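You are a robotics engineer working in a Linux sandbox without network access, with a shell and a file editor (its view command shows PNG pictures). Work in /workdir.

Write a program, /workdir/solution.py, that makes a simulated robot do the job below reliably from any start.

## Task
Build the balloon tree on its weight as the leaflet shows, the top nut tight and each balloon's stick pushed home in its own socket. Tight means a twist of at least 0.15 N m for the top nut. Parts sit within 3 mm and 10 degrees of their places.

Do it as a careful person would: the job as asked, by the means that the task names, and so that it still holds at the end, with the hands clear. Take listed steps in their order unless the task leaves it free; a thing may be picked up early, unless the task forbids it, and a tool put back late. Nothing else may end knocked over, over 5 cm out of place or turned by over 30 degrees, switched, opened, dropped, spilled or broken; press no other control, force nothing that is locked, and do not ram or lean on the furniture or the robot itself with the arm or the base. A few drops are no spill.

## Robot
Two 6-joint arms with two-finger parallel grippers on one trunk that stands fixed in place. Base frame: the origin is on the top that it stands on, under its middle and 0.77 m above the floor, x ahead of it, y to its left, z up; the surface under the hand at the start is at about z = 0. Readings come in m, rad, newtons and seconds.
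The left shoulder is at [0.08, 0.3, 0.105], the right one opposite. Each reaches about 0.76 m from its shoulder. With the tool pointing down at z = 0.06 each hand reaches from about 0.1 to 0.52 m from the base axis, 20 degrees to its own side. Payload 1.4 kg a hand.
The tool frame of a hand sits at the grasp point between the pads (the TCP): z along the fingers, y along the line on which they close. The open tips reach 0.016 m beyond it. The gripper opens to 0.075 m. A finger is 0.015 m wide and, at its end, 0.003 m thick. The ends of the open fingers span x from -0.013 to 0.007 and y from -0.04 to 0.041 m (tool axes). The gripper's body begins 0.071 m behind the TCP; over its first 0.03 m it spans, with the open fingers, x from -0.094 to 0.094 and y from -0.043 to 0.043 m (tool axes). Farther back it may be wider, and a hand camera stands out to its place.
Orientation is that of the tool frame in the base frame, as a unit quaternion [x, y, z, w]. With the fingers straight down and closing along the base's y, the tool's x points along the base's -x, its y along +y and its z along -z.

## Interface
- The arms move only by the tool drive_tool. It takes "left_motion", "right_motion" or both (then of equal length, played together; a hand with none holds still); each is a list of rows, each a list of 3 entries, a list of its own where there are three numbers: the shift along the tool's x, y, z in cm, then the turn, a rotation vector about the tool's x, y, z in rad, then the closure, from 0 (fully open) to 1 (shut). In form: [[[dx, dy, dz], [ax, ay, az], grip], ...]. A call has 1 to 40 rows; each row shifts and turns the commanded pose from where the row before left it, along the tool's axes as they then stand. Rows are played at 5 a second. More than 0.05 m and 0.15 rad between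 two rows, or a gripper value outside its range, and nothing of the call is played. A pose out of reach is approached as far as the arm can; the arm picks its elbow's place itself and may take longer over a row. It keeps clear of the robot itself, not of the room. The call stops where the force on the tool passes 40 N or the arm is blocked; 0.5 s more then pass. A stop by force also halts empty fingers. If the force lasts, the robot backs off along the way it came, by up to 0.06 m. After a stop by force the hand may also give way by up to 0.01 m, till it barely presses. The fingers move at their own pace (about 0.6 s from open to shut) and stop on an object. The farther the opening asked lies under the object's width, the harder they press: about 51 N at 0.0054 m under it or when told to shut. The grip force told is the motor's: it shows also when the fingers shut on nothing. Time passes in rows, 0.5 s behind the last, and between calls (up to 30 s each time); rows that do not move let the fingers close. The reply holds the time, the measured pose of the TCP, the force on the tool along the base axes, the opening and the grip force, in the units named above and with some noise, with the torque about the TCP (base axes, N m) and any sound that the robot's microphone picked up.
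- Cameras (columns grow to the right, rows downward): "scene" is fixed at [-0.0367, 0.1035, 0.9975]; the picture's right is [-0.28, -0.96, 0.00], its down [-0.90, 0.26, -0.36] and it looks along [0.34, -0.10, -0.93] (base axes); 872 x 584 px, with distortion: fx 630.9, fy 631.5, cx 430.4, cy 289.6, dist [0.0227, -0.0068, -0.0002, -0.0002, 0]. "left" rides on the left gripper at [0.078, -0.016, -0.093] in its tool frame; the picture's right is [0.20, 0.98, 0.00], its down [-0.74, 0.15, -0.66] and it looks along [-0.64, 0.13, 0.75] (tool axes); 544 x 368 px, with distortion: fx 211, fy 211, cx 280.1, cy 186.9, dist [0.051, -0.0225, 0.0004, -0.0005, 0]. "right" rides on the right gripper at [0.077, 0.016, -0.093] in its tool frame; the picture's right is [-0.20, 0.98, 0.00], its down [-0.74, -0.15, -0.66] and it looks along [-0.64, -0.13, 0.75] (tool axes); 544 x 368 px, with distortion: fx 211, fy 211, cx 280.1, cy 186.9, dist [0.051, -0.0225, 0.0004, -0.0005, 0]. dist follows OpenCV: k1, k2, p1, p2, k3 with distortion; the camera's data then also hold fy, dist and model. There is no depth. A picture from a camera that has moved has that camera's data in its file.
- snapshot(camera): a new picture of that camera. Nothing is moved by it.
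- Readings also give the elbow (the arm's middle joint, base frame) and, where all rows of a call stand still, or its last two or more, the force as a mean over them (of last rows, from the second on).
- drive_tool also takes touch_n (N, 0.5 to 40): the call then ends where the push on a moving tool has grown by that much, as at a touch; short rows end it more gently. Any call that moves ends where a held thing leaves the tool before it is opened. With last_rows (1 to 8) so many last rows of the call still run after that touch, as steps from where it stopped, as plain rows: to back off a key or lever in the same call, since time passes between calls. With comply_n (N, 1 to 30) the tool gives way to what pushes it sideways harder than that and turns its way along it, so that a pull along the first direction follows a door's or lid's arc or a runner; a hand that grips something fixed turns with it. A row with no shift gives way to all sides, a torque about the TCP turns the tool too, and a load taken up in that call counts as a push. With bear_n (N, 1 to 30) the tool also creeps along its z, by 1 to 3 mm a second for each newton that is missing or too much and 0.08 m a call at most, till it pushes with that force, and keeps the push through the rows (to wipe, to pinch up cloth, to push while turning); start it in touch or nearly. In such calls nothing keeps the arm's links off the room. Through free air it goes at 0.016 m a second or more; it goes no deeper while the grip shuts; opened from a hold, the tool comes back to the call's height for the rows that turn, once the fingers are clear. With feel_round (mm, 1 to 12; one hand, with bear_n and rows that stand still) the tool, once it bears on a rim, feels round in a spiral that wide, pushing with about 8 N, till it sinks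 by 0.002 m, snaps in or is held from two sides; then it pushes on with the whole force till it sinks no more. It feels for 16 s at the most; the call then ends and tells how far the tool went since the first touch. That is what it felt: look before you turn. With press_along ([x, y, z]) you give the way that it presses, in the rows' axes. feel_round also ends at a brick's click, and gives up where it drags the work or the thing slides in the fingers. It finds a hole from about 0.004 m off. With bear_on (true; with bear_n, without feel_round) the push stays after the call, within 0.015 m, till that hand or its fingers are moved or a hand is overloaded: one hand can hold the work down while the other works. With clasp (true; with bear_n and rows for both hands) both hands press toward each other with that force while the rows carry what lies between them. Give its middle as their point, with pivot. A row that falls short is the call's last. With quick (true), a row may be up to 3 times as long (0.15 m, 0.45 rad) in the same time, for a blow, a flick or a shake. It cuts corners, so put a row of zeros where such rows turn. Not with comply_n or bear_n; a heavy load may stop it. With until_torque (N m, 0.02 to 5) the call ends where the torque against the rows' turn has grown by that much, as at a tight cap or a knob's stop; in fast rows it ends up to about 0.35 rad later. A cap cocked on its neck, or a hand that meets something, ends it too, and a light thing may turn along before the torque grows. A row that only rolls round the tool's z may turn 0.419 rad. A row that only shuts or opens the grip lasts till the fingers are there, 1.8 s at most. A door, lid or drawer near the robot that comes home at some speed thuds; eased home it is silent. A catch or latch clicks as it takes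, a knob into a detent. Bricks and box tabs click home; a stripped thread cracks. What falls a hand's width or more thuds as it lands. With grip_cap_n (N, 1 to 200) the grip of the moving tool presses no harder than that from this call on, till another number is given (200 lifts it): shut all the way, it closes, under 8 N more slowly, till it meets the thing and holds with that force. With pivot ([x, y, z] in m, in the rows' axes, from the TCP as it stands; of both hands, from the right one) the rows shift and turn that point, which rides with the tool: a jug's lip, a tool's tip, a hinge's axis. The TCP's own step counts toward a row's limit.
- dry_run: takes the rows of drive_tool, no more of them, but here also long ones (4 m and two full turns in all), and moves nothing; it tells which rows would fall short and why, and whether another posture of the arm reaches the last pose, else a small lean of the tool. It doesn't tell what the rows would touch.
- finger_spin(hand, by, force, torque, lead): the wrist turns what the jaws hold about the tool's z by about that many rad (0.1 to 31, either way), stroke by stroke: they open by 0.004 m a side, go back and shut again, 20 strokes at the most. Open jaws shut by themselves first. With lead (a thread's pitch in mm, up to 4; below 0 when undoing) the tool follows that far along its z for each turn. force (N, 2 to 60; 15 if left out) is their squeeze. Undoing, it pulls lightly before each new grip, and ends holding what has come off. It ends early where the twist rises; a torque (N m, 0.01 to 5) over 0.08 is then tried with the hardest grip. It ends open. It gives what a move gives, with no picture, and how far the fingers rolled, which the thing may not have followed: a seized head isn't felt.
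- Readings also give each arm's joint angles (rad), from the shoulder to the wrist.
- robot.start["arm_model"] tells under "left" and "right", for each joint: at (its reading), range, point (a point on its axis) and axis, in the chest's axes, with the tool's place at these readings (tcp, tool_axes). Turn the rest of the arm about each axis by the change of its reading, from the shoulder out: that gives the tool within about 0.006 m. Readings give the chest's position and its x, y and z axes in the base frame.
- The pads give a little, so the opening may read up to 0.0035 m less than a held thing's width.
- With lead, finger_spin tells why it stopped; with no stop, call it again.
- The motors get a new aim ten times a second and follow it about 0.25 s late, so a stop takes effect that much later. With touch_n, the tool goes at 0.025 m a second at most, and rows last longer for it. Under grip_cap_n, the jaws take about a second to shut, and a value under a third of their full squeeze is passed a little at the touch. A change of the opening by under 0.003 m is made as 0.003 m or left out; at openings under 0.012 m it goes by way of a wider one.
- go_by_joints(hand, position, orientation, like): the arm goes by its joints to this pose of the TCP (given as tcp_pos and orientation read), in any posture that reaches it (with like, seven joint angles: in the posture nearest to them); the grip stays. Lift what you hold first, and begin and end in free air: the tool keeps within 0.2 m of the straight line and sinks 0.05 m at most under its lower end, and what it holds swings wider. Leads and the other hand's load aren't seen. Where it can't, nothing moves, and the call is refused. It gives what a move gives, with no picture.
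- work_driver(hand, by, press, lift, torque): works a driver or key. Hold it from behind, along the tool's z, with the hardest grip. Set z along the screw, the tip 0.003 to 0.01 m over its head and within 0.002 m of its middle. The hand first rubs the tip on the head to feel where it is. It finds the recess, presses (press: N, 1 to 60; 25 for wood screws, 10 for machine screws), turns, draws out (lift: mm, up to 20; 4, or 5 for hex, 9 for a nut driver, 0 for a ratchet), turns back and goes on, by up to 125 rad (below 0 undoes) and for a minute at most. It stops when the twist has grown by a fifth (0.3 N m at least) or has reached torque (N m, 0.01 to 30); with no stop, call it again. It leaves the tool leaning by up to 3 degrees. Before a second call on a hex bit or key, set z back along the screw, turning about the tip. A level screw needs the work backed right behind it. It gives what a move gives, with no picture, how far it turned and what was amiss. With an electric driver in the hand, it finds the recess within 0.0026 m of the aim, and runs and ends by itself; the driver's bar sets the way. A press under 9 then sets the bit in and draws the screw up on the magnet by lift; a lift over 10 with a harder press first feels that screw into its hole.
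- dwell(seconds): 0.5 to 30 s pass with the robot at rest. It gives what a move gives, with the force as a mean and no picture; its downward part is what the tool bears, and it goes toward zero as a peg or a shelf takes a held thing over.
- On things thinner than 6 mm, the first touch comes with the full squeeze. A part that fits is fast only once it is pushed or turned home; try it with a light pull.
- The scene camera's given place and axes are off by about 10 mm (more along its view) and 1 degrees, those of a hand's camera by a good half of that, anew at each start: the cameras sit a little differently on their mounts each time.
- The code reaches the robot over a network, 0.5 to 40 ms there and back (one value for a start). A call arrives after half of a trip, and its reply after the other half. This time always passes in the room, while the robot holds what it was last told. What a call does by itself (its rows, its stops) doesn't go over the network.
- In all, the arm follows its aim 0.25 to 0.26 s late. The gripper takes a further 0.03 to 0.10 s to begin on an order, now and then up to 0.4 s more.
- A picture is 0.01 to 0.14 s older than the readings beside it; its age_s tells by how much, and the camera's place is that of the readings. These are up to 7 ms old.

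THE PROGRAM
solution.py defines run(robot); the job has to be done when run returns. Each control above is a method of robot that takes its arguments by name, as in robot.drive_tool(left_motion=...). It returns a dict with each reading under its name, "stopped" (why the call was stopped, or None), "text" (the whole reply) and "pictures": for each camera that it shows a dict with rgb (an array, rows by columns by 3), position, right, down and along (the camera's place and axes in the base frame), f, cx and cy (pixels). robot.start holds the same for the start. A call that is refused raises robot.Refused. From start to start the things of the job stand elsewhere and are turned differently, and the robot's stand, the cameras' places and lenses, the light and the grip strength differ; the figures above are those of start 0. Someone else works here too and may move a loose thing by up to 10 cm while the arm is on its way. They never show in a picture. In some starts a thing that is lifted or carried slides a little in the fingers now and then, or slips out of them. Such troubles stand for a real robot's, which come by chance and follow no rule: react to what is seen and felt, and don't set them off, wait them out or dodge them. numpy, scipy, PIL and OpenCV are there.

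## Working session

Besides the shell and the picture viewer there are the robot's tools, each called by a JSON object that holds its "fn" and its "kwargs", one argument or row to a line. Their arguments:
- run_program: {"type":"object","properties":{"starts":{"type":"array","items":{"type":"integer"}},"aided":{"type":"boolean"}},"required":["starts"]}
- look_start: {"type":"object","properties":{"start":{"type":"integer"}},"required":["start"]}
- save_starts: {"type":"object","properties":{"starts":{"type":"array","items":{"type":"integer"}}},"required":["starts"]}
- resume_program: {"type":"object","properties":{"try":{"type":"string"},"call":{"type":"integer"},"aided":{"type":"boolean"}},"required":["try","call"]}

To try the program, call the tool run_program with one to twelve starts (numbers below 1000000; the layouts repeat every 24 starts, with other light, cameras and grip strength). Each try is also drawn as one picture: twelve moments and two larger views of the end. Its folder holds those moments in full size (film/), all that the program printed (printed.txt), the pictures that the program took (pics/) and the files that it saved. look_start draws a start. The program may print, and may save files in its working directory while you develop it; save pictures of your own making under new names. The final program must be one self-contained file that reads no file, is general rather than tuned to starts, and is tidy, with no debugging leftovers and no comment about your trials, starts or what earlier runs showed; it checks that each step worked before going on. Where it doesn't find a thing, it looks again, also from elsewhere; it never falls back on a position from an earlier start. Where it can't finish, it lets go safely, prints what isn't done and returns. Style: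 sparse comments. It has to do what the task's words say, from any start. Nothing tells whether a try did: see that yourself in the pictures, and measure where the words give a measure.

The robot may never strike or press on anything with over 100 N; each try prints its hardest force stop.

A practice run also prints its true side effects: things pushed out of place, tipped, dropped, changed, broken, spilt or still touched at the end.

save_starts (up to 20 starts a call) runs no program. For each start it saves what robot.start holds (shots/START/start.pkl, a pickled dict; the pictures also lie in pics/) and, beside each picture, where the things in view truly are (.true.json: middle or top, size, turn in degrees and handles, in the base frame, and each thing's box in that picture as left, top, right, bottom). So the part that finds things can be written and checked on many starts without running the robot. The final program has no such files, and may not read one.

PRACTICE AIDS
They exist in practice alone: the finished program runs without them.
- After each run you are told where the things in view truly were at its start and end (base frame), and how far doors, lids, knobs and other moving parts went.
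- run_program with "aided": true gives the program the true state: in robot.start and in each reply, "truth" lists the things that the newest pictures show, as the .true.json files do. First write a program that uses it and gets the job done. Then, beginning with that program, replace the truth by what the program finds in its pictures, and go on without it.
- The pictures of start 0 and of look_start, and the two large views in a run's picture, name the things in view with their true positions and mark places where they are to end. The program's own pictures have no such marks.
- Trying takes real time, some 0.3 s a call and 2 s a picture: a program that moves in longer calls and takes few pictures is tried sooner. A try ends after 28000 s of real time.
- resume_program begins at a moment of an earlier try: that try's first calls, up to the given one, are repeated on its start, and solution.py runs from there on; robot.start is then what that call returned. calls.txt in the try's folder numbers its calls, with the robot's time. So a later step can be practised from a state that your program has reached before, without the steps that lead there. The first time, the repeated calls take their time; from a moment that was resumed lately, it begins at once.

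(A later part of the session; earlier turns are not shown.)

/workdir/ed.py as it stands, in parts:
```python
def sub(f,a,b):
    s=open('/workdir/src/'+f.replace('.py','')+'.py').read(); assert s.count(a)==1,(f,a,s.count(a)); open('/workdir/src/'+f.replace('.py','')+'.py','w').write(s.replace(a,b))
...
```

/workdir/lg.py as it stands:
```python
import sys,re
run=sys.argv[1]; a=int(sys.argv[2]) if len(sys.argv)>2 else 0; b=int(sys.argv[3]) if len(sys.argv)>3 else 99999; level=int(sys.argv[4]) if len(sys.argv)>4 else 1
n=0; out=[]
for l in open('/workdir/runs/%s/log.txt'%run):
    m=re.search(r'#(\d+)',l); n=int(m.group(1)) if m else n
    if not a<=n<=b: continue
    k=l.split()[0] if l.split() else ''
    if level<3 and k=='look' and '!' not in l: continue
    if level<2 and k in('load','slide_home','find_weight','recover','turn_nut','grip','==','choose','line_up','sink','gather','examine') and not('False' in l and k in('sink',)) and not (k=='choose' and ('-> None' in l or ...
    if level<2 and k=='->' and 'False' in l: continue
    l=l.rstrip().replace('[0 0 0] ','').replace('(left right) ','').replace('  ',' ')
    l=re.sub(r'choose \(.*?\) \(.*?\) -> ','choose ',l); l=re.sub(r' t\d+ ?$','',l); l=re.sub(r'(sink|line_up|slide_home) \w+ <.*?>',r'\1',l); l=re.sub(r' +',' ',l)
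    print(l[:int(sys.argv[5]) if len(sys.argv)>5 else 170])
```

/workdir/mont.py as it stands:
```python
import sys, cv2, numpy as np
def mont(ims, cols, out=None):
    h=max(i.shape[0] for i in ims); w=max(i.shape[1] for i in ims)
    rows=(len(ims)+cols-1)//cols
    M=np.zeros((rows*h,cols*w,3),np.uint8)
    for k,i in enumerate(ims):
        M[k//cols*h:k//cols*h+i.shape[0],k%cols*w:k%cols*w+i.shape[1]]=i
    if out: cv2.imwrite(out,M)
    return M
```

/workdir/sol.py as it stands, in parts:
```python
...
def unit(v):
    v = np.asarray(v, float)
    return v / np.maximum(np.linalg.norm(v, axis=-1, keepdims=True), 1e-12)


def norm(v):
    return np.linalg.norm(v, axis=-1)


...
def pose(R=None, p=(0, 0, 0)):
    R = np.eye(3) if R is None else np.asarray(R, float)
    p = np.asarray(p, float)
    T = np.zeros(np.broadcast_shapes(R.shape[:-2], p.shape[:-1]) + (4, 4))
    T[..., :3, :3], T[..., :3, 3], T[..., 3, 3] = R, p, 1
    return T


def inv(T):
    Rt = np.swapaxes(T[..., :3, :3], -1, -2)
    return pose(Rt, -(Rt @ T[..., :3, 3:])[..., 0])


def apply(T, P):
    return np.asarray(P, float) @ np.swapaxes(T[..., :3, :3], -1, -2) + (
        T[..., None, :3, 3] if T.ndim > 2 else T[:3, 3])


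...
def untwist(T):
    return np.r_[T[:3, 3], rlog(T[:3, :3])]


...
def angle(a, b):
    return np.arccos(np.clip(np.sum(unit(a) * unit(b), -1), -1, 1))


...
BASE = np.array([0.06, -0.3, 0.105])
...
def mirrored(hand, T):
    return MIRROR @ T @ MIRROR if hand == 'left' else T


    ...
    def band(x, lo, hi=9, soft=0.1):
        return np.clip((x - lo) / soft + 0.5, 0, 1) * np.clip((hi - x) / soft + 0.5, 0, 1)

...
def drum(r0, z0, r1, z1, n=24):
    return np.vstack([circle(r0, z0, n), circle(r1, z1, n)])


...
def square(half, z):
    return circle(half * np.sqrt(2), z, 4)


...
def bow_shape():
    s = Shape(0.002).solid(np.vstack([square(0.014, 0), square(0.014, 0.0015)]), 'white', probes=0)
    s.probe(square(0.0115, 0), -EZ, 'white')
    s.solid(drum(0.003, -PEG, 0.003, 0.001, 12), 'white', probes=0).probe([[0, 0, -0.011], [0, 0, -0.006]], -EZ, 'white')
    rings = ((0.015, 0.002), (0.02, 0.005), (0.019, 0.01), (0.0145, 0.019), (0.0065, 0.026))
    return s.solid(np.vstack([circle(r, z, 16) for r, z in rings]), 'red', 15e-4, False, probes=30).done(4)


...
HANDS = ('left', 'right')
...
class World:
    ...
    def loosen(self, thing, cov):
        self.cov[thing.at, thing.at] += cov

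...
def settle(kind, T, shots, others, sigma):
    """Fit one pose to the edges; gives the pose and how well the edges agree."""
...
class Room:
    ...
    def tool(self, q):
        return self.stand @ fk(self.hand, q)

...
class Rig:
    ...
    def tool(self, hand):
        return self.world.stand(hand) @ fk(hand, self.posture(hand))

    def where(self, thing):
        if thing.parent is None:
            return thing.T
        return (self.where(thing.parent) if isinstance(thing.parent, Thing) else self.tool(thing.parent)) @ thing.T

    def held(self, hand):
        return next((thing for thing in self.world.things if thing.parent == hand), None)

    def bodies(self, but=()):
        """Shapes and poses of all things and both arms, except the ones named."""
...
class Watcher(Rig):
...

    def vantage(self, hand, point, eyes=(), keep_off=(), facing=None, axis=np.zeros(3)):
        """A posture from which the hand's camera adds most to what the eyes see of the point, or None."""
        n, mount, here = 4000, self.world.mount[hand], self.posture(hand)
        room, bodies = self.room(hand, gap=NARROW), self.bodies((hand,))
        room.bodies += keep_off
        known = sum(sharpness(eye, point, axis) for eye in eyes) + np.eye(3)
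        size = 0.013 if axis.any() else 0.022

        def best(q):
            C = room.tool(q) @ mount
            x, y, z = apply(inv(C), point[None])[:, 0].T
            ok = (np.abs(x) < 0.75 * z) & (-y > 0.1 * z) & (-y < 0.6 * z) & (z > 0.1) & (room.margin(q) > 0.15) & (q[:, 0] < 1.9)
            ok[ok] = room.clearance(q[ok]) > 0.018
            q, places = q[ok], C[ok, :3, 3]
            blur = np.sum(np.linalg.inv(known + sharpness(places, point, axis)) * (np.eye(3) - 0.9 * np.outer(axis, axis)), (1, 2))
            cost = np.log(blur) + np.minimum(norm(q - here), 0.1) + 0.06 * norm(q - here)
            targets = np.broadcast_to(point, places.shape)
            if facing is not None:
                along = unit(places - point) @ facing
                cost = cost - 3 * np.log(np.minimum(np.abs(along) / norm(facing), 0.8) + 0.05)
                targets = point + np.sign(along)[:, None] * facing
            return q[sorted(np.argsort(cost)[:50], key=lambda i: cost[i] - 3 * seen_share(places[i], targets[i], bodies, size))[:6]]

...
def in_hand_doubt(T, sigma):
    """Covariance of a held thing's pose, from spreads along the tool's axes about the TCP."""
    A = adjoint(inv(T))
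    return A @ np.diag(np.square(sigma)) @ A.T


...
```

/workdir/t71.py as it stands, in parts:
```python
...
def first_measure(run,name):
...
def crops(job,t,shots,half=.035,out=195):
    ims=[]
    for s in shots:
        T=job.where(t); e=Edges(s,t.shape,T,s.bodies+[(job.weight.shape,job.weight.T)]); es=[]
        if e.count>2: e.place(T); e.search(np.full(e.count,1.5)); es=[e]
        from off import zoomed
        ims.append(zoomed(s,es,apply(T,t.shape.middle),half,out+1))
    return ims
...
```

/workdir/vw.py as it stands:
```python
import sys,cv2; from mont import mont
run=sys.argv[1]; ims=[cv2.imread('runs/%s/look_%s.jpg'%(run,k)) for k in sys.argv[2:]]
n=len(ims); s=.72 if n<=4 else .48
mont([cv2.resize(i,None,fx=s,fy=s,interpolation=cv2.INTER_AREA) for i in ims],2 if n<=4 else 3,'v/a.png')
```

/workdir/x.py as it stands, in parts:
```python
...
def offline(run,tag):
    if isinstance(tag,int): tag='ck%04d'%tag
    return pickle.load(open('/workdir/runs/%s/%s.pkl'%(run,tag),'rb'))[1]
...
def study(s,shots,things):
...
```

View /workdir/v/a.png

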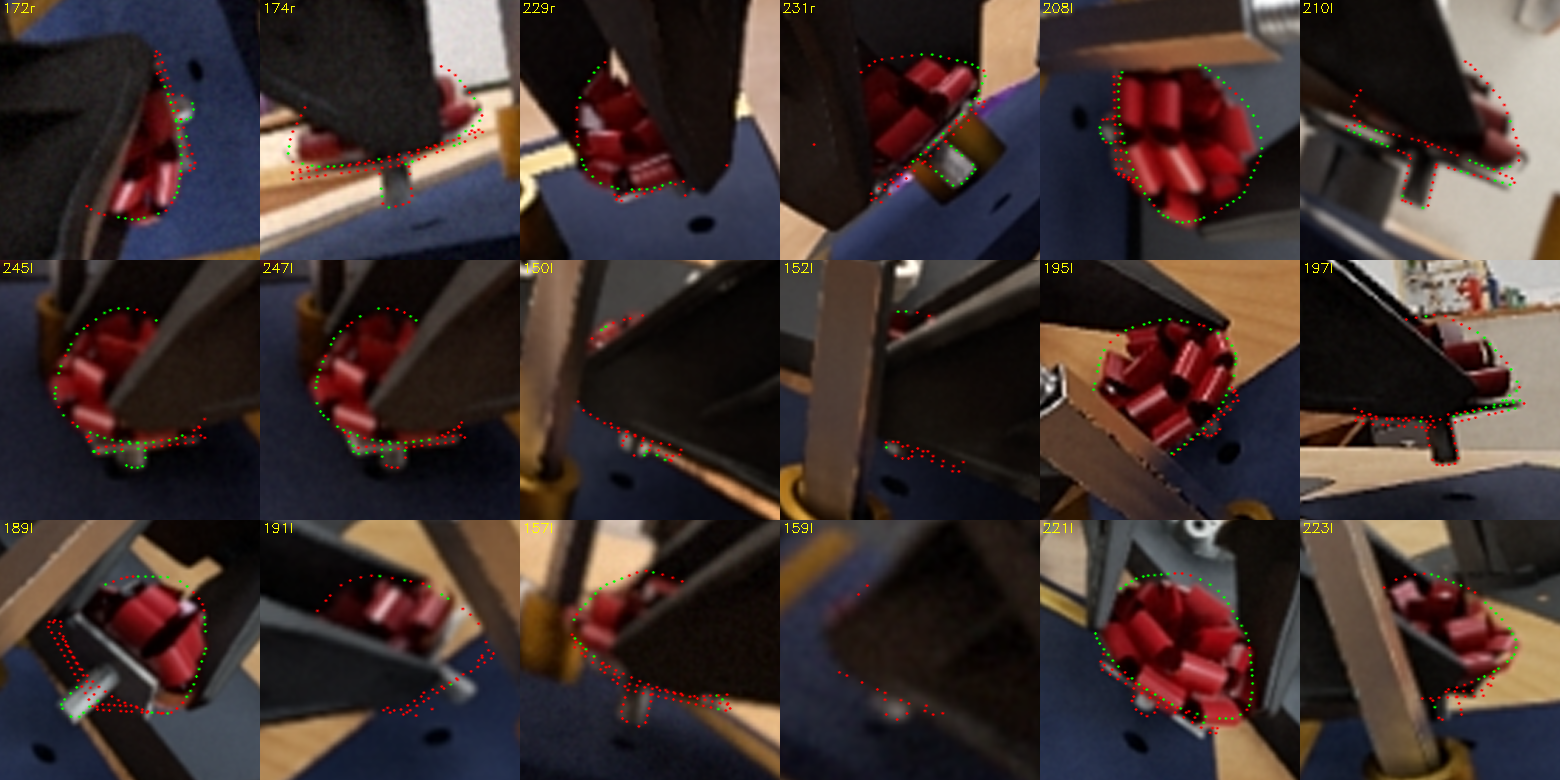

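```bash
cd /workdir; cat src/b0_paint.py; sed -n 33,92p src/b1_shape.py; cat src/e_world.py | sed -n 60,208p
```

```text
# ---------------------------------------------------------------- colours

PAINTS = ['wood', 'grey', 'navy', 'white', 'gold', 'red', 'rose', 'pink', 'purple', 'teal', 'any']
BOARD_TINT = np.array([0.98, 1, 1.07])


def paint_table():
    """For each paint, how well each of 32 x 32 x 32 colours suits it."""
    c = (np.indices((32, 32, 32)).reshape(3, -1).T + 0.5) / 32
    h, s, v = cv2.cvtColor(c[None].astype(np.float32), cv2.COLOR_RGB2HSV)[0].T

    def band(x, lo, hi=9, soft=0.1):
        return np.clip((x - lo) / soft + 0.5, 0, 1) * np.clip((hi - x) / soft + 0.5, 0, 1)

    def hue(lo, hi):
        return band(wrap(h - (lo + hi) / 2, 360), (lo - hi) / 2, (hi - lo) / 2, 7)

    gold = hue(14, 66) * band(s, 0.74 - 0.035 * np.clip(h - 39, 0, 12)) * band(v, 0.05)
    warm = hue(10, 70) * band(s, 0.07, 0.36, 0.08)
    return np.stack([
        hue(16, 48) * band(s, 0.24) * band(v, 0.25) * (1 - gold),
        band(s * v, -1, 0.1, 0.04) * band(s, -1, 0.45, 0.3) * band(v, -1, 0.56) * (1 - 0.6 * warm * band(v, 0.27)),
        hue(208, 258) * band(s, 0.28) * band(v, -1, 0.62) + 0.4 * band(v, -1, 0.1, 0.05),
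        band(s, -1, 0.25) * band(v, 0.53) + 0.7 * warm * band(v, 0.24, 0.53),
        gold,
        hue(350, 370) * band(s, 0.8 - 0.4 * v, 9, 0.15),
        hue(322, 358) * band(s, 0.13, 0.66),
        hue(324, 370) * band(s, 0.15) * band(v, 0.25),
        hue(256, 324) * band(s, 0.25) + 0.6 * hue(324, 340) * band(s, 0.6),
        hue(140, 202) * band(s, 0.3),
        np.full_like(h, 0.5)]).clip(0, 1).astype(np.float32)


PAINT_TABLE = paint_table()
PAINT = dict(zip(PAINTS, PAINT_TABLE))
GROUND = np.minimum(PAINT['wood'] + PAINT['grey'] + PAINT['navy'], 1)


def colour_code(rgb):
    c = np.clip(rgb * 32, 0, 31).astype(np.int16)
    return c[..., 0] * 1024 + c[..., 1] * 32 + c[..., 2]
class Shape:
    """A union of convex solids, with sample points on every edge that a picture can show."""

    def __init__(self, step):
        self.step, self.solids, self.rows, self.probes = step, [], [], []

    def edge(self, a, b, n1, n2, sharp, paint, slop):
        length = norm(b - a)
        n = max(1, int(round(length / self.step)))
        for s in (np.arange(n) + 0.5) / n:
            self.rows.append(np.r_[a + s * (b - a), (b - a) / length, n1, n2,
                                   sharp, PAINTS.index(paint), slop, length / n])

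    def probe(self, points, normal, paint):
        """Points at which a picture should show the paint."""
        self.probes += [np.r_[p, normal, PAINTS.index(paint)] for p in points]
        return self

    def solid(self, points, paint=None, slop=1e-4, creases=True, at=np.eye(4), probes=12):
        points = apply(at, points)
        hull = ConvexHull(points)
        planes = hull.equations[np.unique(hull.equations.round(5), axis=0, return_index=True)[1]]
        corners = points[hull.vertices]
        middle = (corners.min(0) + corners.max(0)) / 2
        self.solids.append((planes, middle, norm(corners - middle).max(), corners))
        for p in spread_out(corners, probes if paint else 0):
            inward = unit(corners.mean(0) - p)
            self.probe([p + inward * (0.002 + 2 * slop)], -inward, paint)
        for i, others in enumerate(hull.neighbors if paint else []):
            for k, j in enumerate(others):
                n1, n2 = hull.equations[i, :3], hull.equations[j, :3]
                if j > i and n1 @ n2 < 0.99999:
                    a, b = points[np.delete(hull.simplices[i], k)]
                    self.edge(a, b, n1, n2, creases and n1 @ n2 < 0.6, paint, slop)
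        return self

    def outline(self, points, normal, paint, closed=True, slop=1e-4, at=np.eye(4)):
        """A hole's rim or a printed line; the paint lies to the right, seen against the normal."""
        points, normal = apply(at, points), at[:3, :3] @ normal
        ends = np.roll(points, -1, 0) if closed else points[1:]
        for a, b in zip(points, ends):
            self.edge(a, b, normal, normal, 2, paint, slop)
        return self

    def done(self, fold=1):
        """fold: how many times the shape repeats round its z axis (0 if it is round)."""
        self.fold, self.probes, self.field = fold, np.array(self.probes), None
        rows = np.array(self.rows).reshape(-1, 16)
        touched = sum((rows[:, :3] @ s[0][:, :3].T + s[0][:, 3]).max(1) < 1e-5 for s in self.solids)
        rows = rows[touched < 2]
        self.P, self.T, self.N1, self.N2 = (rows[:, k:k + 3] for k in (0, 3, 6, 9))
        self.sharp, self.paint = rows[:, 12].astype(int), rows[:, 13].astype(int)
        self.slop, self.length = rows[:, 14], rows[:, 15]
        self.corners = np.vstack([s[3] for s in self.solids])
        self.middle = (self.corners.min(0) + self.corners.max(0)) / 2
        self.radius = norm(self.corners - self.middle).max()
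        self.low, self.high = self.corners.min(0) - FAR, self.corners.max(0) + FAR
        return self

    def contour(self, eye):
            self.foot_at[hand] = self.grow([0.008, 0.004, 0.003, 0.005, 0.012, 0.002])
        self.mount['scene'] = camera_pose(start['pictures']['scene'])
        self.mount_at['scene'] = self.grow([0.01, 0.01, 0.02] + [0.02] * 3)

    def grow(self, sigma):
        n = len(self.cov)
        self.cov = np.pad(self.cov, (0, len(sigma)))
        self.cov[n:, n:] = np.diag(np.square(sigma))
        return slice(n, len(self.cov))

    def add(self, kind, T, sigma):
        self.things.append(Thing(kind, T, self.grow(sigma)))
        return self.things[-1]

    def reset(self, thing, parent, T, cov):
        """Forget what was known of the thing's pose."""
        thing.parent, thing.T = parent, T
        self.cov[thing.at, :] = self.cov[:, thing.at] = 0
        self.cov[thing.at, thing.at] = cov

    def loosen(self, thing, cov):
        self.cov[thing.at, thing.at] += cov

    def wander(self, hand, distance):
        """The part of an arm's error that no model catches changes as the posture does."""
        keep, at = np.exp(-distance ** 2), np.arange(6, 12) + self.error_at[hand].start
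        self.error[hand][6:12] *= keep
        self.cov[at] *= keep
        self.cov[:, at] *= keep
        self.cov[at, at] += self.DRIFT ** 2 * (1 - keep ** 2)

    def stand(self, hand):
        """Takes poses from the arm's own frame to where they truly are."""
        return self.foot[hand] @ mirrored(hand, pose(None, -BASE))

    def true_q(self, hand, stance):
        return stance.q + stance.terms @ self.error[hand]

    def frames(self, stances, slack=np.zeros(12)):
        """Link frames of both arms, and how the tools move with the unknowns (the last 12 are play)."""
        out = {None: ([np.eye(4)], np.zeros((6, len(self.cov) + 12)))}
        for k, hand in enumerate(HANDS):
            frames = list(self.stand(hand) @ links(hand, self.true_q(hand, stances[hand]) + slack[6 * k:6 * k + 6]))
            A = np.zeros((6, len(self.cov) + 12))
            A[:, self.foot_at[hand]] = adjoint(self.foot[hand])
            J = joint_twists(hand, frames)
            A[:, self.error_at[hand]] = J @ stances[hand].terms
            A[:, len(self.cov) + 6 * k:][:, :6] = J
            out[hand] = frames, A
        return out

    def locate(self, thing, frames):
        if isinstance(thing.parent, Thing):
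            P, A = self.locate(thing.parent, frames)
        else:
            P, A = frames[thing.parent][0][-1], frames[thing.parent][1]
        T, A = P @ thing.T, A.copy()
        A[:, thing.at] += adjoint(T)
        return T, A

    def attach(self, thing, parent, stances):
        """Let the thing ride on a hand or on another thing from now on (None: it stays put)."""
        frames, n = self.frames(stances), len(self.cov)
        T, before = self.locate(thing, frames)
        thing.parent, thing.T = parent, np.eye(4)
        thing.T = inv(self.locate(thing, frames)[0]) @ T
        F = np.eye(n)
        F[thing.at] += (adjoint(inv(T)) @ (before - self.locate(thing, frames)[1]))[:, :n]
        self.cov = F @ self.cov @ F.T

    def aim(self, shot):
        frames = self.frames(shot.stance, shot.slack)
        (*_, tool), A = frames[shot.camera if shot.camera in HANDS else None]
        shot.C, A = tool @ self.mount[shot.camera], A.copy()
        A[:, self.mount_at[shot.camera]] += adjoint(shot.C)
        shot.bodies, shot.fingers = [], []
        for hand in HANDS:
            arm = frames[hand][0]
            pads = finger_poses(arm[5], shot.stance[hand].gap)
            shot.bodies += [(FINGER, T) for T in pads] + [(PALM, arm[5])]
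            shot.bodies += list(zip(LINKS, arm))[:5 if hand == shot.camera else 6]
            if hand == shot.camera:
                shot.fingers = pads
        return frames, A

    def memo(self):
        return self.cov.copy(), dict(self.mount), dict(self.error), dict(self.foot), [thing.T for thing in self.things]

    def recall(self, memo):
        self.cov, self.mount, self.error, self.foot = (part.copy() for part in memo[:4])
        for thing, T in zip(self.things, memo[4]):
            thing.T = T

    def nudge(self, dx):
        for camera, at in self.mount_at.items():
            self.mount[camera] = self.mount[camera] @ twist(dx[at])
        for hand, at in self.error_at.items():
            self.error[hand] = self.error[hand] + dx[at]
            self.foot[hand] = self.foot[hand] @ twist(dx[self.foot_at[hand]])
        for thing in self.things:
            thing.T = thing.T @ twist(dx[thing.at])

    def absorb(self, shots, things, play=PLAY, rounds=7, fingers=False, reach=36):
        """Fit the estimate to the edges of the things in the shots."""
        n = len(self.cov)
        x, cov, play_cov = np.zeros(n), self.cov, np.eye(12) * play ** 2
        edges, first = {}, {}
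        for shot in shots:
            shot.slack = np.zeros(12)
        for turn in range(rounds):
            H, b, backs = np.zeros((n, n)), np.zeros(n), []
            for shot in shots:
                frames, camera = self.aim(shot)
                placed = {thing: self.locate(thing, frames) for thing in self.things}
                targets = [(thing, thing.shape) + placed[thing] for thing in things]
                if fingers:
                    targets += [(k, FINGER, T, frames[shot.camera][1]) for k, T in enumerate(shot.fingers)]
                Hs, bs = np.zeros((n + 12, n + 12)), np.zeros(n + 12)
                for key, shape, T, A in targets:
                    if turn % 3 == 0:
                        bodies = shot.bodies + [(other.shape, at[0]) for other, at in placed.items()]
                        edges[shot, key] = Edges(shot, shape, T, [body for body in bodies if body[1] is not T])
                    e = edges[shot, key]
                    if e.count < 6:
                        continue
                    A = A - camera
                    e.place(T)
                    if (shot, key) not in first:
                        first[shot, key] = A[:, :n] @ self.cov @ A[:, :n].T + A[:, n:] @ play_cov @ A[:, n:].T
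                    spread = np.sqrt(np.sum(e.W @ first[shot, key] * e.W, 1))
                    e.search(1.5 + np.minimum(3 * spread, reach) * max(0, 1 - turn / (rounds - 1.5)) ** 2)
                    H6, b6 = e.equations()
                    Hs += A.T @ H6 @ A
                    bs += A.T @ b6
                K = np.linalg.inv(Hs[n:, n:] + np.eye(12) / play ** 2)
                rest = bs[n:] - shot.slack / play ** 2
                H += Hs[:n, :n] - Hs[:n, n:] @ K @ Hs[n:, :n]
                b += bs[:n] - Hs[:n, n:] @ K @ rest
                backs.append((K @ rest, K @ Hs[n:, :n]))
            cov = np.linalg.solve(np.eye(n) + self.cov @ H, self.cov)
            dx = cov @ (b + H @ x) - x
            x += dx
            self.nudge(dx)
            for shot, (own, linked) in zip(shots, backs):
                shot.slack = shot.slack + own - linked @ dx
        self.cov = (cov + cov.T) / 2
        for shot in shots:
            self.aim(shot)
        return {key: e for key, e in edges.items() if e.count >= 6}
```

```bash
cd /workdir; cat ed.py; python - <<'E'
from ed import *
sub('b0_paint',"'teal', 'any']","'teal', 'plain', 'any']")
sub('b0_paint',"        np.full_like(h, 0.5)]","        band(s, -1, 0.36) * band(v, 0.06),\n        np.full_like(h, 0.5)]")
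sub('c_models',"square(0.014, 0.0015)]), 'white', probes=0)","square(0.014, 0.0015)]), 'plain', probes=0)")
sub('c_models',"drum(0.003, -PEG, 0.003, 0.001, 12), 'white', probes=0)","drum(0.003, -PEG, 0.003, 0.001, 12), 'plain', probes=0)")
E
cat > t72.py <<'E'
from t71 import *
PICS[0]=False; ims=[]
def fresh(job):
    for t in job.world.things: t.shape=SHAPES[t.kind]
for run in sys.argv[1:]:
    job,h,shots=first_measure(run,'bow'); t=job.held(h); fresh(job)
    job.world.loosen(job.weight,NUDGED); job.world.loosen(t,in_hand_doubt(t.T,SLIDE)); job.study(shots,[t]); a0=t.agreement
    t0=time.time(); T=job.where(t); others=job.bodies((*HANDS,t)); tool=job.tool(h)
    turns=pose(Rotation.from_rotvec(RNG.normal(size=(40,3))*0.33).as_matrix()); turns[0]=np.eye(4)
    fits=[settle(t.kind,tool@X@t.T,shots,others,LOOSE/2) for X in turns]
    own=fits[0][1]; fits.sort(key=lambda f:-f[1])
    print(run,'%.2f own %.2f'%(a0,own),' '.join('%.2f@%d/%.1f'%(a,np.degrees(angle(F[:3,2],T[:3,2])),1e3*norm(apply(F,[0,0,-PEG])-apply(T,[0,0,-PEG]))) for F,a in fits[:7]),'%.1fs'%(time.time()-t0))
    t.T=inv(tool)@fits[0][0]
    ims+=crops(job,t,shots[:2],out=260)
mont(ims,6,'v/a.png')
E
export OMP_NUM_THREADS=1 OPENBLAS_NUM_THREADS=1; python t72.py 038_start0 038_start1 038_start2 038_start3 038_start5 039_start11 039_start17 039_start18 039_start19 2>&1 | cut -c1-200
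```

```text
def sub(f,a,b):
    s=open('/workdir/src/'+f.replace('.py','')+'.py').read(); assert s.count(a)==1,(f,a,s.count(a)); open('/workdir/src/'+f.replace('.py','')+'.py','w').write(s.replace(a,b))
def between(f,a,b,new):
    s=open('/workdir/src/'+f.replace('.py','')+'.py').read(); assert s.count(a)==1,(f,a,s.count(a)); i=s.index(a); j=s.index(b,i+1) if b else len(s); open('/workdir/src/'+f.replace('.py','')+'.py','w').write(s[:i]+new+s[j:])
038_start0 0.47 own 0.44 0.44@3/1.4 0.43@4/2.5 0.43@2/1.7 0.41@4/2.0 0.40@6/3.0 0.40@14/4.5 0.40@18/7.9 1.4s
038_start1 0.44 own 0.43 0.48@7/2.7 0.48@11/5.6 0.44@9/4.4 0.43@10/4.5 0.43@1/0.7 0.42@9/3.7 0.41@2/0.5 1.2s
038_start2 0.41 own 0.42 0.42@0/0.6 0.38@0/0.6 0.37@1/0.6 0.37@17/9.1 0.37@7/4.3 0.33@9/4.6 0.33@23/14.7 1.5s
038_start3 0.31 own 0.31 0.42@9/6.1 0.42@9/4.0 0.39@13/5.4 0.39@22/8.3 0.39@14/5.8 0.38@13/5.2 0.38@11/4.9 1.3s
038_start5 0.38 own 0.40 0.40@1/1.0 0.40@2/1.1 0.39@10/4.1 0.39@16/8.4 0.38@2/1.7 0.38@7/2.4 0.38@7/3.5 1.3s
039_start11 0.43 own 0.44 0.47@6/3.4 0.45@10/5.1 0.45@9/4.2 0.45@10/4.9 0.45@1/0.7 0.44@1/0.6 0.43@2/0.9 1.3s
039_start17 0.30 own 0.31 0.39@34/14.1 0.33@9/2.8 0.33@27/11.5 0.31@5/2.2 0.30@5/2.4 0.30@2/2.9 0.30@21/9.8 1.2s
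039_start18 0.34 own 0.33 0.36@5/0.8 0.35@2/0.8 0.35@2/1.2 0.34@17/5.5 0.34@18/6.0 0.34@11/6.8 0.34@5/3.0 1.2s
039_start19 0.41 own 0.46 0.52@8/5.0 0.49@11/7.8 0.49@8/4.5 0.48@10/5.7 0.46@5/4.1 0.46@10/5.7 0.46@9/6.4 1.2s
```

View /workdir/v/a.png

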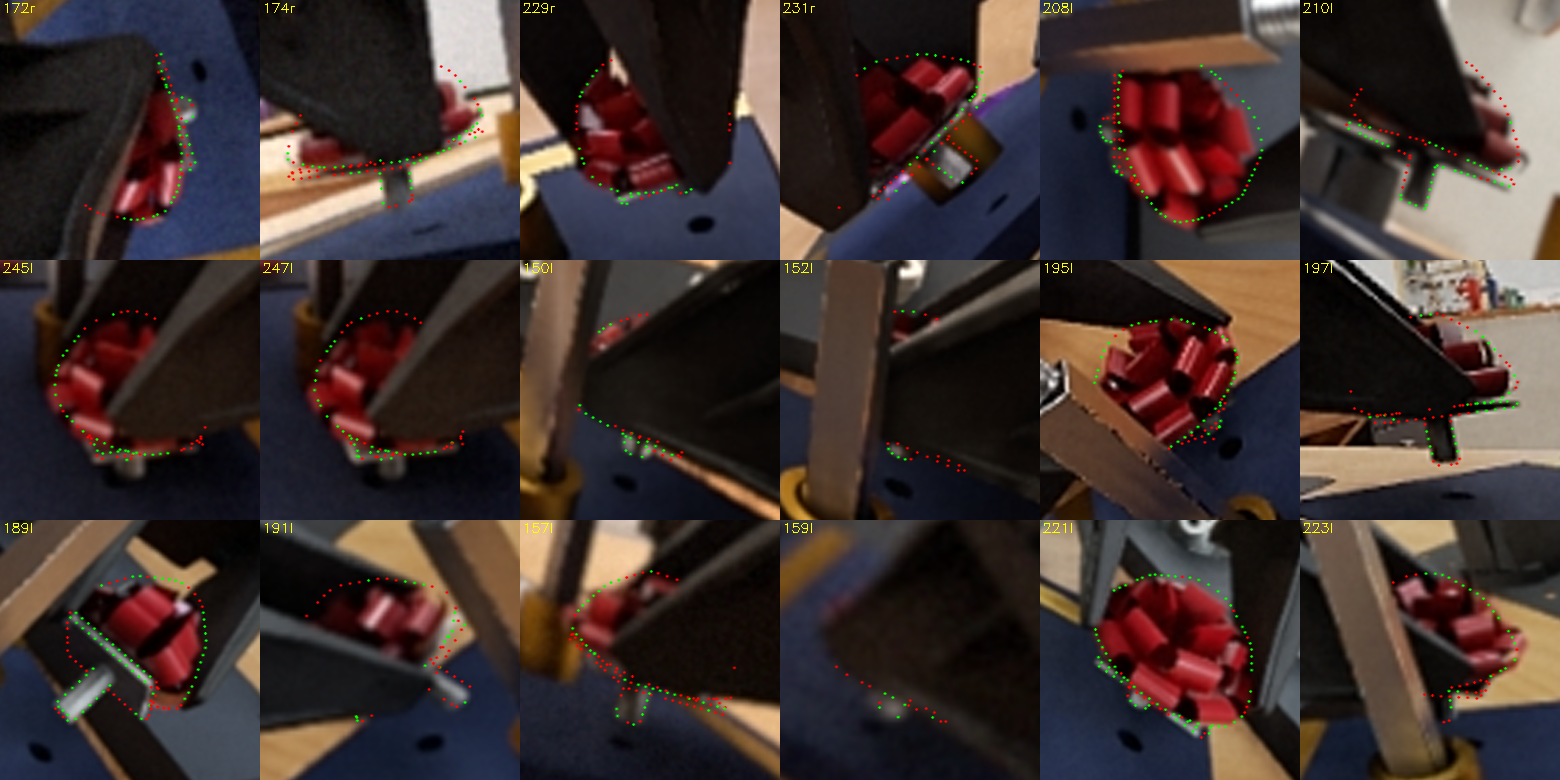

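```bash
cd /workdir; python - <<'E'
from ed import *
sub('j_watch',"facing=None, axis=np.zeros(3)):","facing=None, axis=np.zeros(3), level=False):")
sub('j_watch',"        size = 0.013 if axis.any() else 0.022\n","        size = 0.006 if level else 0.013 if axis.any() else 0.022\n")
sub('j_watch',"            targets = np.broadcast_to(point, places.shape)\n","            cost += 6 * level * np.maximum(unit(places - point) @ axis - 0.25, 0)\n            targets = np.broadcast_to(point, places.shape)\n")
E
python lg.py 039_start10 0 140 3 200 | head -60; sed -n 200,311p src/f_find.py
```

```text
survey #0
 gather (. . . . . . .) -> purple[311 273 4]/t1 purple[190 149 4]/t0 teal[396 215 3]/t0 teal[174 249 4]/t0 pink[324 170 4]/t1 pink[241 306 4]/t0 bow[ 296 -331 13]/t0 nut[ 243 -196 31]/t90 hub4[ 405 -1
== ck #47 t96 cpu 15 wall 121
stand_weight #48
 best_stand -> [267 -20 0] yaw -15 from [267 -20 0] yaw -15, [0.62 0.61 0.85 0.73 0.91 0.89 0.78 0.9 0.9 0.91 0.91 0.87 0.91] #48 t96 cpu10
== ck #49 t107 cpu 25 wall 140
examine bow #50
 look #55 r+r: weight 87/0.24
 gather (. . .) {'bow': 1} -> bow[ 296 -332 12]/t0 missing {'star': 1} #56
 look #56 r+r: bow 178/0.52 weight 87/0.25
== ck #57 t118 cpu 26 wall 155
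examine sleeve #58
 look #62 r+r: weight 74/0.49
 gather (. . .) {'sleeve': 1} -> sleeve[397 -77 12]/t0 missing {'star': 1} #63
 look #63 r+r: sleeve 163/0.60 weight 75/0.49
== ck #64 t131 cpu 27 wall 170
examine sleeve #65
 look #69 r+r:
 gather (. . .) {'sleeve': 1} -> sleeve[ 361 -358 12]/t89 missing {'star': 1} #70
 look #70 r+r: sleeve 162/0.56
== ck #71 t141 cpu 28 wall 184
choose (<lower sleeve> sleeve left body/a48/z4 [398 -77 12] None) #72
take left sleeve body/a48/z4 [398 -77 12] 200 #72
 look #75 l: sleeve 69/0.07! weight 129/0.05!
 !! the weight is not where it was (in grip) #75
== ck (trouble) #76
recover #76
 locate weight -> False [267 -20 0] #81
 take_stock #81
 tour #81
 look #126 l+l+l+l+l+l+l+l+l+l+r+r+r+r+r+r+r+r+r+r+s: purple 654/0.25 purple 574/0.27 teal 740/0.28 teal 550/0.26 pink 666/0.28 pink 673/0.31 nut 432/0.58 hub4 1565/0.62 hub2 1088/0.69 bow 436/0.44 sl
 gather (. . . . . . .) -> star[385 305 4]/t1 missing {} #126
== ck #127 t243 cpu 33 wall 296
examine sleeve #128
 look #132 r+r: weight 171/0.40
 gather (. . .) {'sleeve': 1} -> sleeve[398 -77 12]/t0 missing {} #133
 look #133 r+r: sleeve 163/0.55 weight 171/0.40
== ck #134 t254 cpu 34 wall 310
choose (<lower sleeve> sleeve left body/a48/z4 [398 -77 12] None) #135
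take left sleeve body/a48/z4 [398 -77 12] 200 #135
 look #138 l: sleeve 68/0.14! weight 149/0.06!
 !! the weight is not where it was (in grip) #138
== ck (trouble) #139
recover #139
        return out


def find_parts(wanted, shots, known, supports, low=(0.05, -0.58), high=(0.62, 0.75)):
    """Look for parts that aren't among the known bodies; gives (kind, worth, pose, spreads) for each."""
    ballot, known, found = Ballot(shots, low, high), list(known), []
    for shot in shots:
        shot.blank([body for body in known if not any(body[1] is T for _, T in supports)], afresh=True)
    for kind, n in wanted.items():
        options = []
        for point in ballot.peaks(kind, n + 8):
            options += fit_at(kind, point, shots, known, supports)[:1]
            sure = [T for worth, T, _ in options if worth > 1.25]
            if sum(all(differ(kind, A, B, 0.02, 9) for B in sure[:k]) for k, A in enumerate(sure)) >= n:
                break
        for worth, T, sigma in sorted(options, key=lambda f: -f[0]):
            heart = apply(T, heart_of(kind))[None]
            free = all(shape.distance(apply(inv(B), heart))[0] > 0.005 for shape, B in known)
            if n and free and worth > 0.9:
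                n -= 1
                found.append((kind, worth, T, sigma))
                known.append((SHAPES[kind], T))
                for shot in shots:
                    shot.blank(known[-1:])
    return found


def balance(shots, slabs):
    """Take each camera's colour cast out, going by the grey boards."""
    gains = {}
    for camera in {shot.camera for shot in shots}:
        greys = [BOARD_TINT[None] * 0.3]
        for shot in (s for s in shots if s.camera == camera):
            uv, _, inside = shot.project(np.vstack([apply(t.T, t.shape.probes[:36, :3]) for t in slabs]))
            rgb = shot.colours(uv[inside])
            greys.append(rgb[(PAINT['grey'][colour_code(rgb)] > 0.3) & (rgb[:, 1] > 0.17)])
        greys = np.vstack(greys)
        gains[camera] = np.float32(np.clip(BOARD_TINT / np.median(greys / greys[:, 1:2], 0), 0.87, 1.15) / 255)
    for shot in shots:
        shot.gain = gains[shot.camera]
    return gains


def hole_darkness(T, shots):
    P = apply(T, np.vstack([np.zeros(3), circle(0.007, 0, 8)]) + BOW_HOLE)
    dips = [0]
    for shot in shots:
        uv, depth, inside = shot.project(P)
        if inside.all() and not shot.hidden(P[:1], shot.bodies)[0]:
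            light = shot.colours(uv).sum(1) + 0.03
            dips.append(np.clip(1 - light[0] / np.median(light[1:]), 0, 1) * min(1, shot.f[0] / depth[0] / 1000))
    return sum(dips)


def socket_side(T, shots, bodies):
    """Positive if the nut's socket is on the +z end of the pose: its hole is grey inside, the threaded one dark red."""
    vote = 0
    for shot in shots:
        end = np.sign((shot.C[:3, 3] - T[:3, 3]) @ T[:3, 2])
        z = end * NUT / 2
        core, face = (apply(T, np.vstack([circle(r, z, 12) for r in radii])) for radii in ((0.0007, 0.0016), (0.0065, 0.009)))
        sight = shot.C[:3, 3] - core.mean(0)
        worth = end * unit(sight) @ T[:3, 2] * (0.15 / max(norm(sight), 0.12)) ** 3
        if worth > 0.25 and shot.project(face)[2].all() and not shot.hidden(np.vstack([core, face[:12]]), shot.bodies + bodies).any():
            (r0, g0, _), (r1, g1, _) = (np.median(shot.colours(shot.project(P)[0]), 0) for P in (core, face))
            vote += end * worth * np.clip(0.85 - (r0 - g0) / (r0 + g0 + 0.04) * (r1 + g1 + 0.04) / max(r1 - g1, 0.03), -0.6, 0.6)
    return vote


def changed(before, after):
    """Whether something besides the robot has moved between two pictures of the scene camera."""
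    a, b = (cv2.GaussianBlur(shot.rgb * shot.gain, (0, 0), 1.5) for shot in (before, after))
    robot = cv2.dilate(((before.codes < 0) | (after.codes < 0)).astype(np.uint8), np.ones((45, 45)))
    moved = (np.abs(a - b * a.mean() / b.mean()).max(2) > 0.12) & (robot == 0)
    return ndimage.binary_opening(moved, np.ones((4, 4))).sum() > 40


def place_scene_camera(world, shot):
    """The fixed camera may see few edges, and many false ones: its fit is begun from several aims."""
    memo, fits, turns = world.memo(), [], np.linspace(-0.04, 0.04, 7)
    for turn in brick(turns, turns, [0]):
        world.recall(memo)
        world.mount['scene'] = world.mount['scene'] @ pose(rexp(turn))
        fits.append((agreement(world.absorb([shot], world.things, reach=12).values()), world.memo()))
    world.recall(max(fits, key=lambda fit: fit[0])[1])
    world.aim(shot)


def read_table(world, shots):
    """Calibrate arms and cameras on the boards and the weight, and add these and the leaflet; the first shot is the scene's."""
    for shot in shots:
        world.aim(shot)
        shot.blank([], afresh=True)
    square_on = -PI / 2 + np.linspace(-0.3, 0.3, 4)
    xs = np.arange(0.2, 0.45, 0.03)
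    for kind, ys, yaws in (('block', np.arange(0.1, 0.42, 0.03), square_on), ('board', np.arange(-0.38, -0.05, 0.03), square_on),
                           ('weight', np.arange(-0.18, 0.19, 0.03), np.arange(8) * PI / 8)):
        world.add(kind, find_standing(kind, shots, xs, ys, yaws)[0], [0.012, 0.012, 0, 0, 0, 0.06])
    block, board, weight = world.things
    cov = world.cov
    for reach, rounds in ((36, 11), (14, 7), (6, 6)):
        world.cov = cov
        world.absorb(shots[1:], world.things, 0.001, rounds, True, reach)
    place_scene_camera(world, shots[0])
    if hole_darkness(weight.T @ pose(rz(PI)), shots) > hole_darkness(weight.T, shots):
        weight.T = weight.T @ pose(rz(PI))
    gains = balance(shots, (block, board))
    for shot in shots:
        shot.blank([(weight.shape, weight.T)], afresh=True)
    T, _ = find_standing('leaflet', shots, np.arange(0.56, 0.76, 0.03), np.arange(-0.3, 0.2, 0.05), square_on)
    world.add('leaflet', T, [0.015, 0.008, 0, 0, 0, 0.04])
    return gains
```

```bash
cd /workdir; python vw.py 039_start10 75l 55r 138l 62r; cat > t73.py <<'E'
from x import *
np.set_printoptions(linewidth=200,suppress=True)
for run in sys.argv[1:]:
    job=offline(run,int(sorted(glob.glob('runs/%s/ck0*'%run))[0][-8:-4])); w=job.world
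    print(run,' | '.join('%s off%s foot%s'%(h[0],np.degrees(w.error[h][:6]).round(1),(untwist(w.foot[h]@inv(mirrored(h,pose(None,BASE))))*U).round(1)) for h in HANDS))
E
python t73.py runs/039_start1* 2>&1 | sed 's/runs.//' ; python t73.py $(cd runs; ls -d 039_start1*); sed -n 1,60p src/e_world.py
```

```text
Traceback (most recent call last):
  File "/workdir/t73.py", line 4, in <module>
    job=offline(run,int(sorted(glob.glob('%s/ck0*'%run))[0][-8:-4])); w=job.world
                        ~~~~~~~~~~~~~~~~~~~~~~~~~~~~~~~~~~~~~^^^
IndexError: list index out of range
039_start10 l off[ 1.5 -1.4 -1.3 -0.9 -0.6  1. ] foot[-9.6  9.2 -6.3  0.  -0.1 -0. ] | r off[ 0.6  0.4 -0.4  2.5 -0.8 -2.6] foot[16.6 -6.5 -4.3 -0.1 -1.1  0. ]
039_start11 l off[-0.6  0.1 -0.5 -0.4 -1.6 -0.6] foot[ 0.7  0.9 -2.8  0.1 -0.7  0. ] | r off[-0.2  0.1 -0.5 -0.9 -0.7 -2.8] foot[-0.1 -0.1 -2.  -0.1 -0.6 -0. ]
039_start12 l off[-0.6  0.8 -0.1  1.3 -1.6 -0.2] foot[ 6.2  0.3 -4.   0.  -1.7  0. ] | r off[ 0.6  0.3 -1.2  3.8  2.6 -2. ] foot[10.2  3.2 -7.3  0.1 -0.9  0. ]
039_start13 l off[-0.1  0.7 -0.1  3.6  0.6 -0.7] foot[12.8 -0.8 -4.  -0.2 -1.6 -0. ] | r off[ 0.1  1.1 -0.4 -0.2 -0.  -0.9] foot[-3.2  0.3 -3.1  0.1 -1.7  0. ]
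039_start14 l off[ 0.1  0.3 -0.1 -1.4  1.   0.9] foot[-1.8  0.2 -1.  -0.1 -1.1 -0. ] | r off[ 0.   0.8 -0.4 -1.8 -1.   0.8] foot[-2.1 -2.2 -0.4  0.1 -1.4  0. ]
039_start15 l off[ 0.4  0.1 -0.3  0.9  0.4 -1.5] foot[ 2.3  0.8 -2.6  0.1 -0.7 -0. ] | r off[-0.7 -0.3  0.3  4.4 -1.9 -0.4] foot[15.8 -1.4 -3.6  0.  -0.7  0. ]
039_start16 l off[ 0.9  0.4 -0.3 -2.4  1.6 -1.9] foot[-3.4 -1.5  0.7 -0.3 -1.  -0. ] | r off[-0.2  0.2 -0.4 -0.1  0.6 -0.6] foot[ 2.7  2.  -2.1  0.1 -1.  -0. ]
039_start17 l off[-0.2  0.6 -1.6 -2.1  0.3  1.8] foot[-9.8  4.4 -0.7 -0.5 -0.8 -0. ] | r off[ 1.2  0.1 -0.4 -4.5 -0.1  2.4] foot[-9.4 -8.9 -0.4  0.4 -0.5  0. ]
039_start18 l off[ 0.1  0.6 -0.6 -0.2 -1.   1.2] foot[-1.4  2.3 -2.3  0.  -1.1 -0. ] | r off[-0.4  0.4 -0.3  3.5  0.7 -0.4] foot[11.1  1.6 -5.5  0.1 -1.2 -0. ]
039_start19 l off[ 0.1  0.5 -0.1 -1.8 -0.7  0.1] foot[-2.9  1.9 -1.6  0.1 -1.1 -0. ] | r off[-0.6  0.4 -0.3  2.4 -1.1  1.5] foot[ 9.9 -2.1 -3.7  0.2 -1.1 -0. ]


# ---------------------------------------------------------------- estimate of robot and things

LINK_MASS = ((0, (0, 0, 0)), (1.3, (0, 0, 0.14)), (1.0, (-0.055, 0, 0.125)), (0.45, (-0.05, 0, 0.05)),
             (0.35, (0, 0, 0.005)), (0.65, (-0.035, 0, -0.08)))
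JOINT_AXIS = (2, 1, 1, 1, 0, 2)
FLEX = np.array([0.0006, 0.0014, 0.005, 0.014, 0.013])
BACKLASH = np.array([0.0036, 0.0006, 0.0005, 0.0007, 0.0017, 0.002])


def joint_twists(hand, frames):
    axes = np.array([F[:3, k] for F, k in zip(frames, JOINT_AXIS)])
    if hand == 'left':
        axes *= np.array([-1, 1, 1, 1, -1, -1])[:, None]
    points = np.array([F[:3, 3] for F in frames[:5] + frames[4:5]])
    return np.vstack([np.cross(points, axes).T, axes.T])


def gravity_torque(hand, q):
    frames = links(hand, q)
    loads = [np.r_[0, 0, -9.81 * m, np.cross(apply(F, c), [0, 0, -9.81 * m])] for F, (m, c) in zip(frames, LINK_MASS)]
    return np.sum(np.cumsum(loads[::-1], 0)[::-1] * joint_twists(hand, frames).T, 1)


def finger_poses(tool, gap):
    return [tool @ side @ pose(None, [0, gap / 2, 0]) for side in (np.eye(4), MIRROR)]


class Stance:
    """One arm's readings: joint angles, the way each joint last went, and the opening."""

    def __init__(self, hand, q, way, gap):
        self.q, self.way, self.gap = np.array(q), np.array(way), gap
        self.terms = np.hstack([np.eye(6), np.eye(6), np.diag(gravity_torque(hand, q))[:, 1:], -np.diag(way)])


class Thing:
    def __init__(self, kind, T, at):
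        self.kind, self.shape, self.T, self.at = kind, SHAPES[kind], T, at
        self.parent, self.seen, self.agreement, self.sure = None, 0, 0, False


class World:
    """A Gaussian estimate of the arms' errors, the cameras' places and the things' poses."""

    DRIFT = 0.001
    PLAY = 0.0006

    def __init__(self, start):
        self.cov, self.things = np.zeros((0, 0)), []
        self.mount, self.mount_at, self.error, self.error_at, self.foot, self.foot_at = {}, {}, {}, {}, {}, {}
        for hand in HANDS:
            tool = pose(Rotation.from_quat(start[hand + '_orientation']).as_matrix(), start[hand + '_tcp_pos'])
            self.mount[hand] = inv(tool) @ camera_pose(start['pictures'][hand])
            self.mount_at[hand] = self.grow([0.0045] * 3 + [0.007] * 3)
            self.error[hand] = np.r_[np.zeros(12), FLEX, BACKLASH]
            self.error_at[hand] = self.grow(np.r_[[0.022] * 6, [0] * 6, 0.7 * FLEX, 0.4 * BACKLASH])
            self.foot[hand] = links(hand, np.zeros(6))[0] @ pose(ry(-0.019))
            self.foot_at[hand] = self.grow([0.008, 0.004, 0.003, 0.005, 0.012, 0.002])
```

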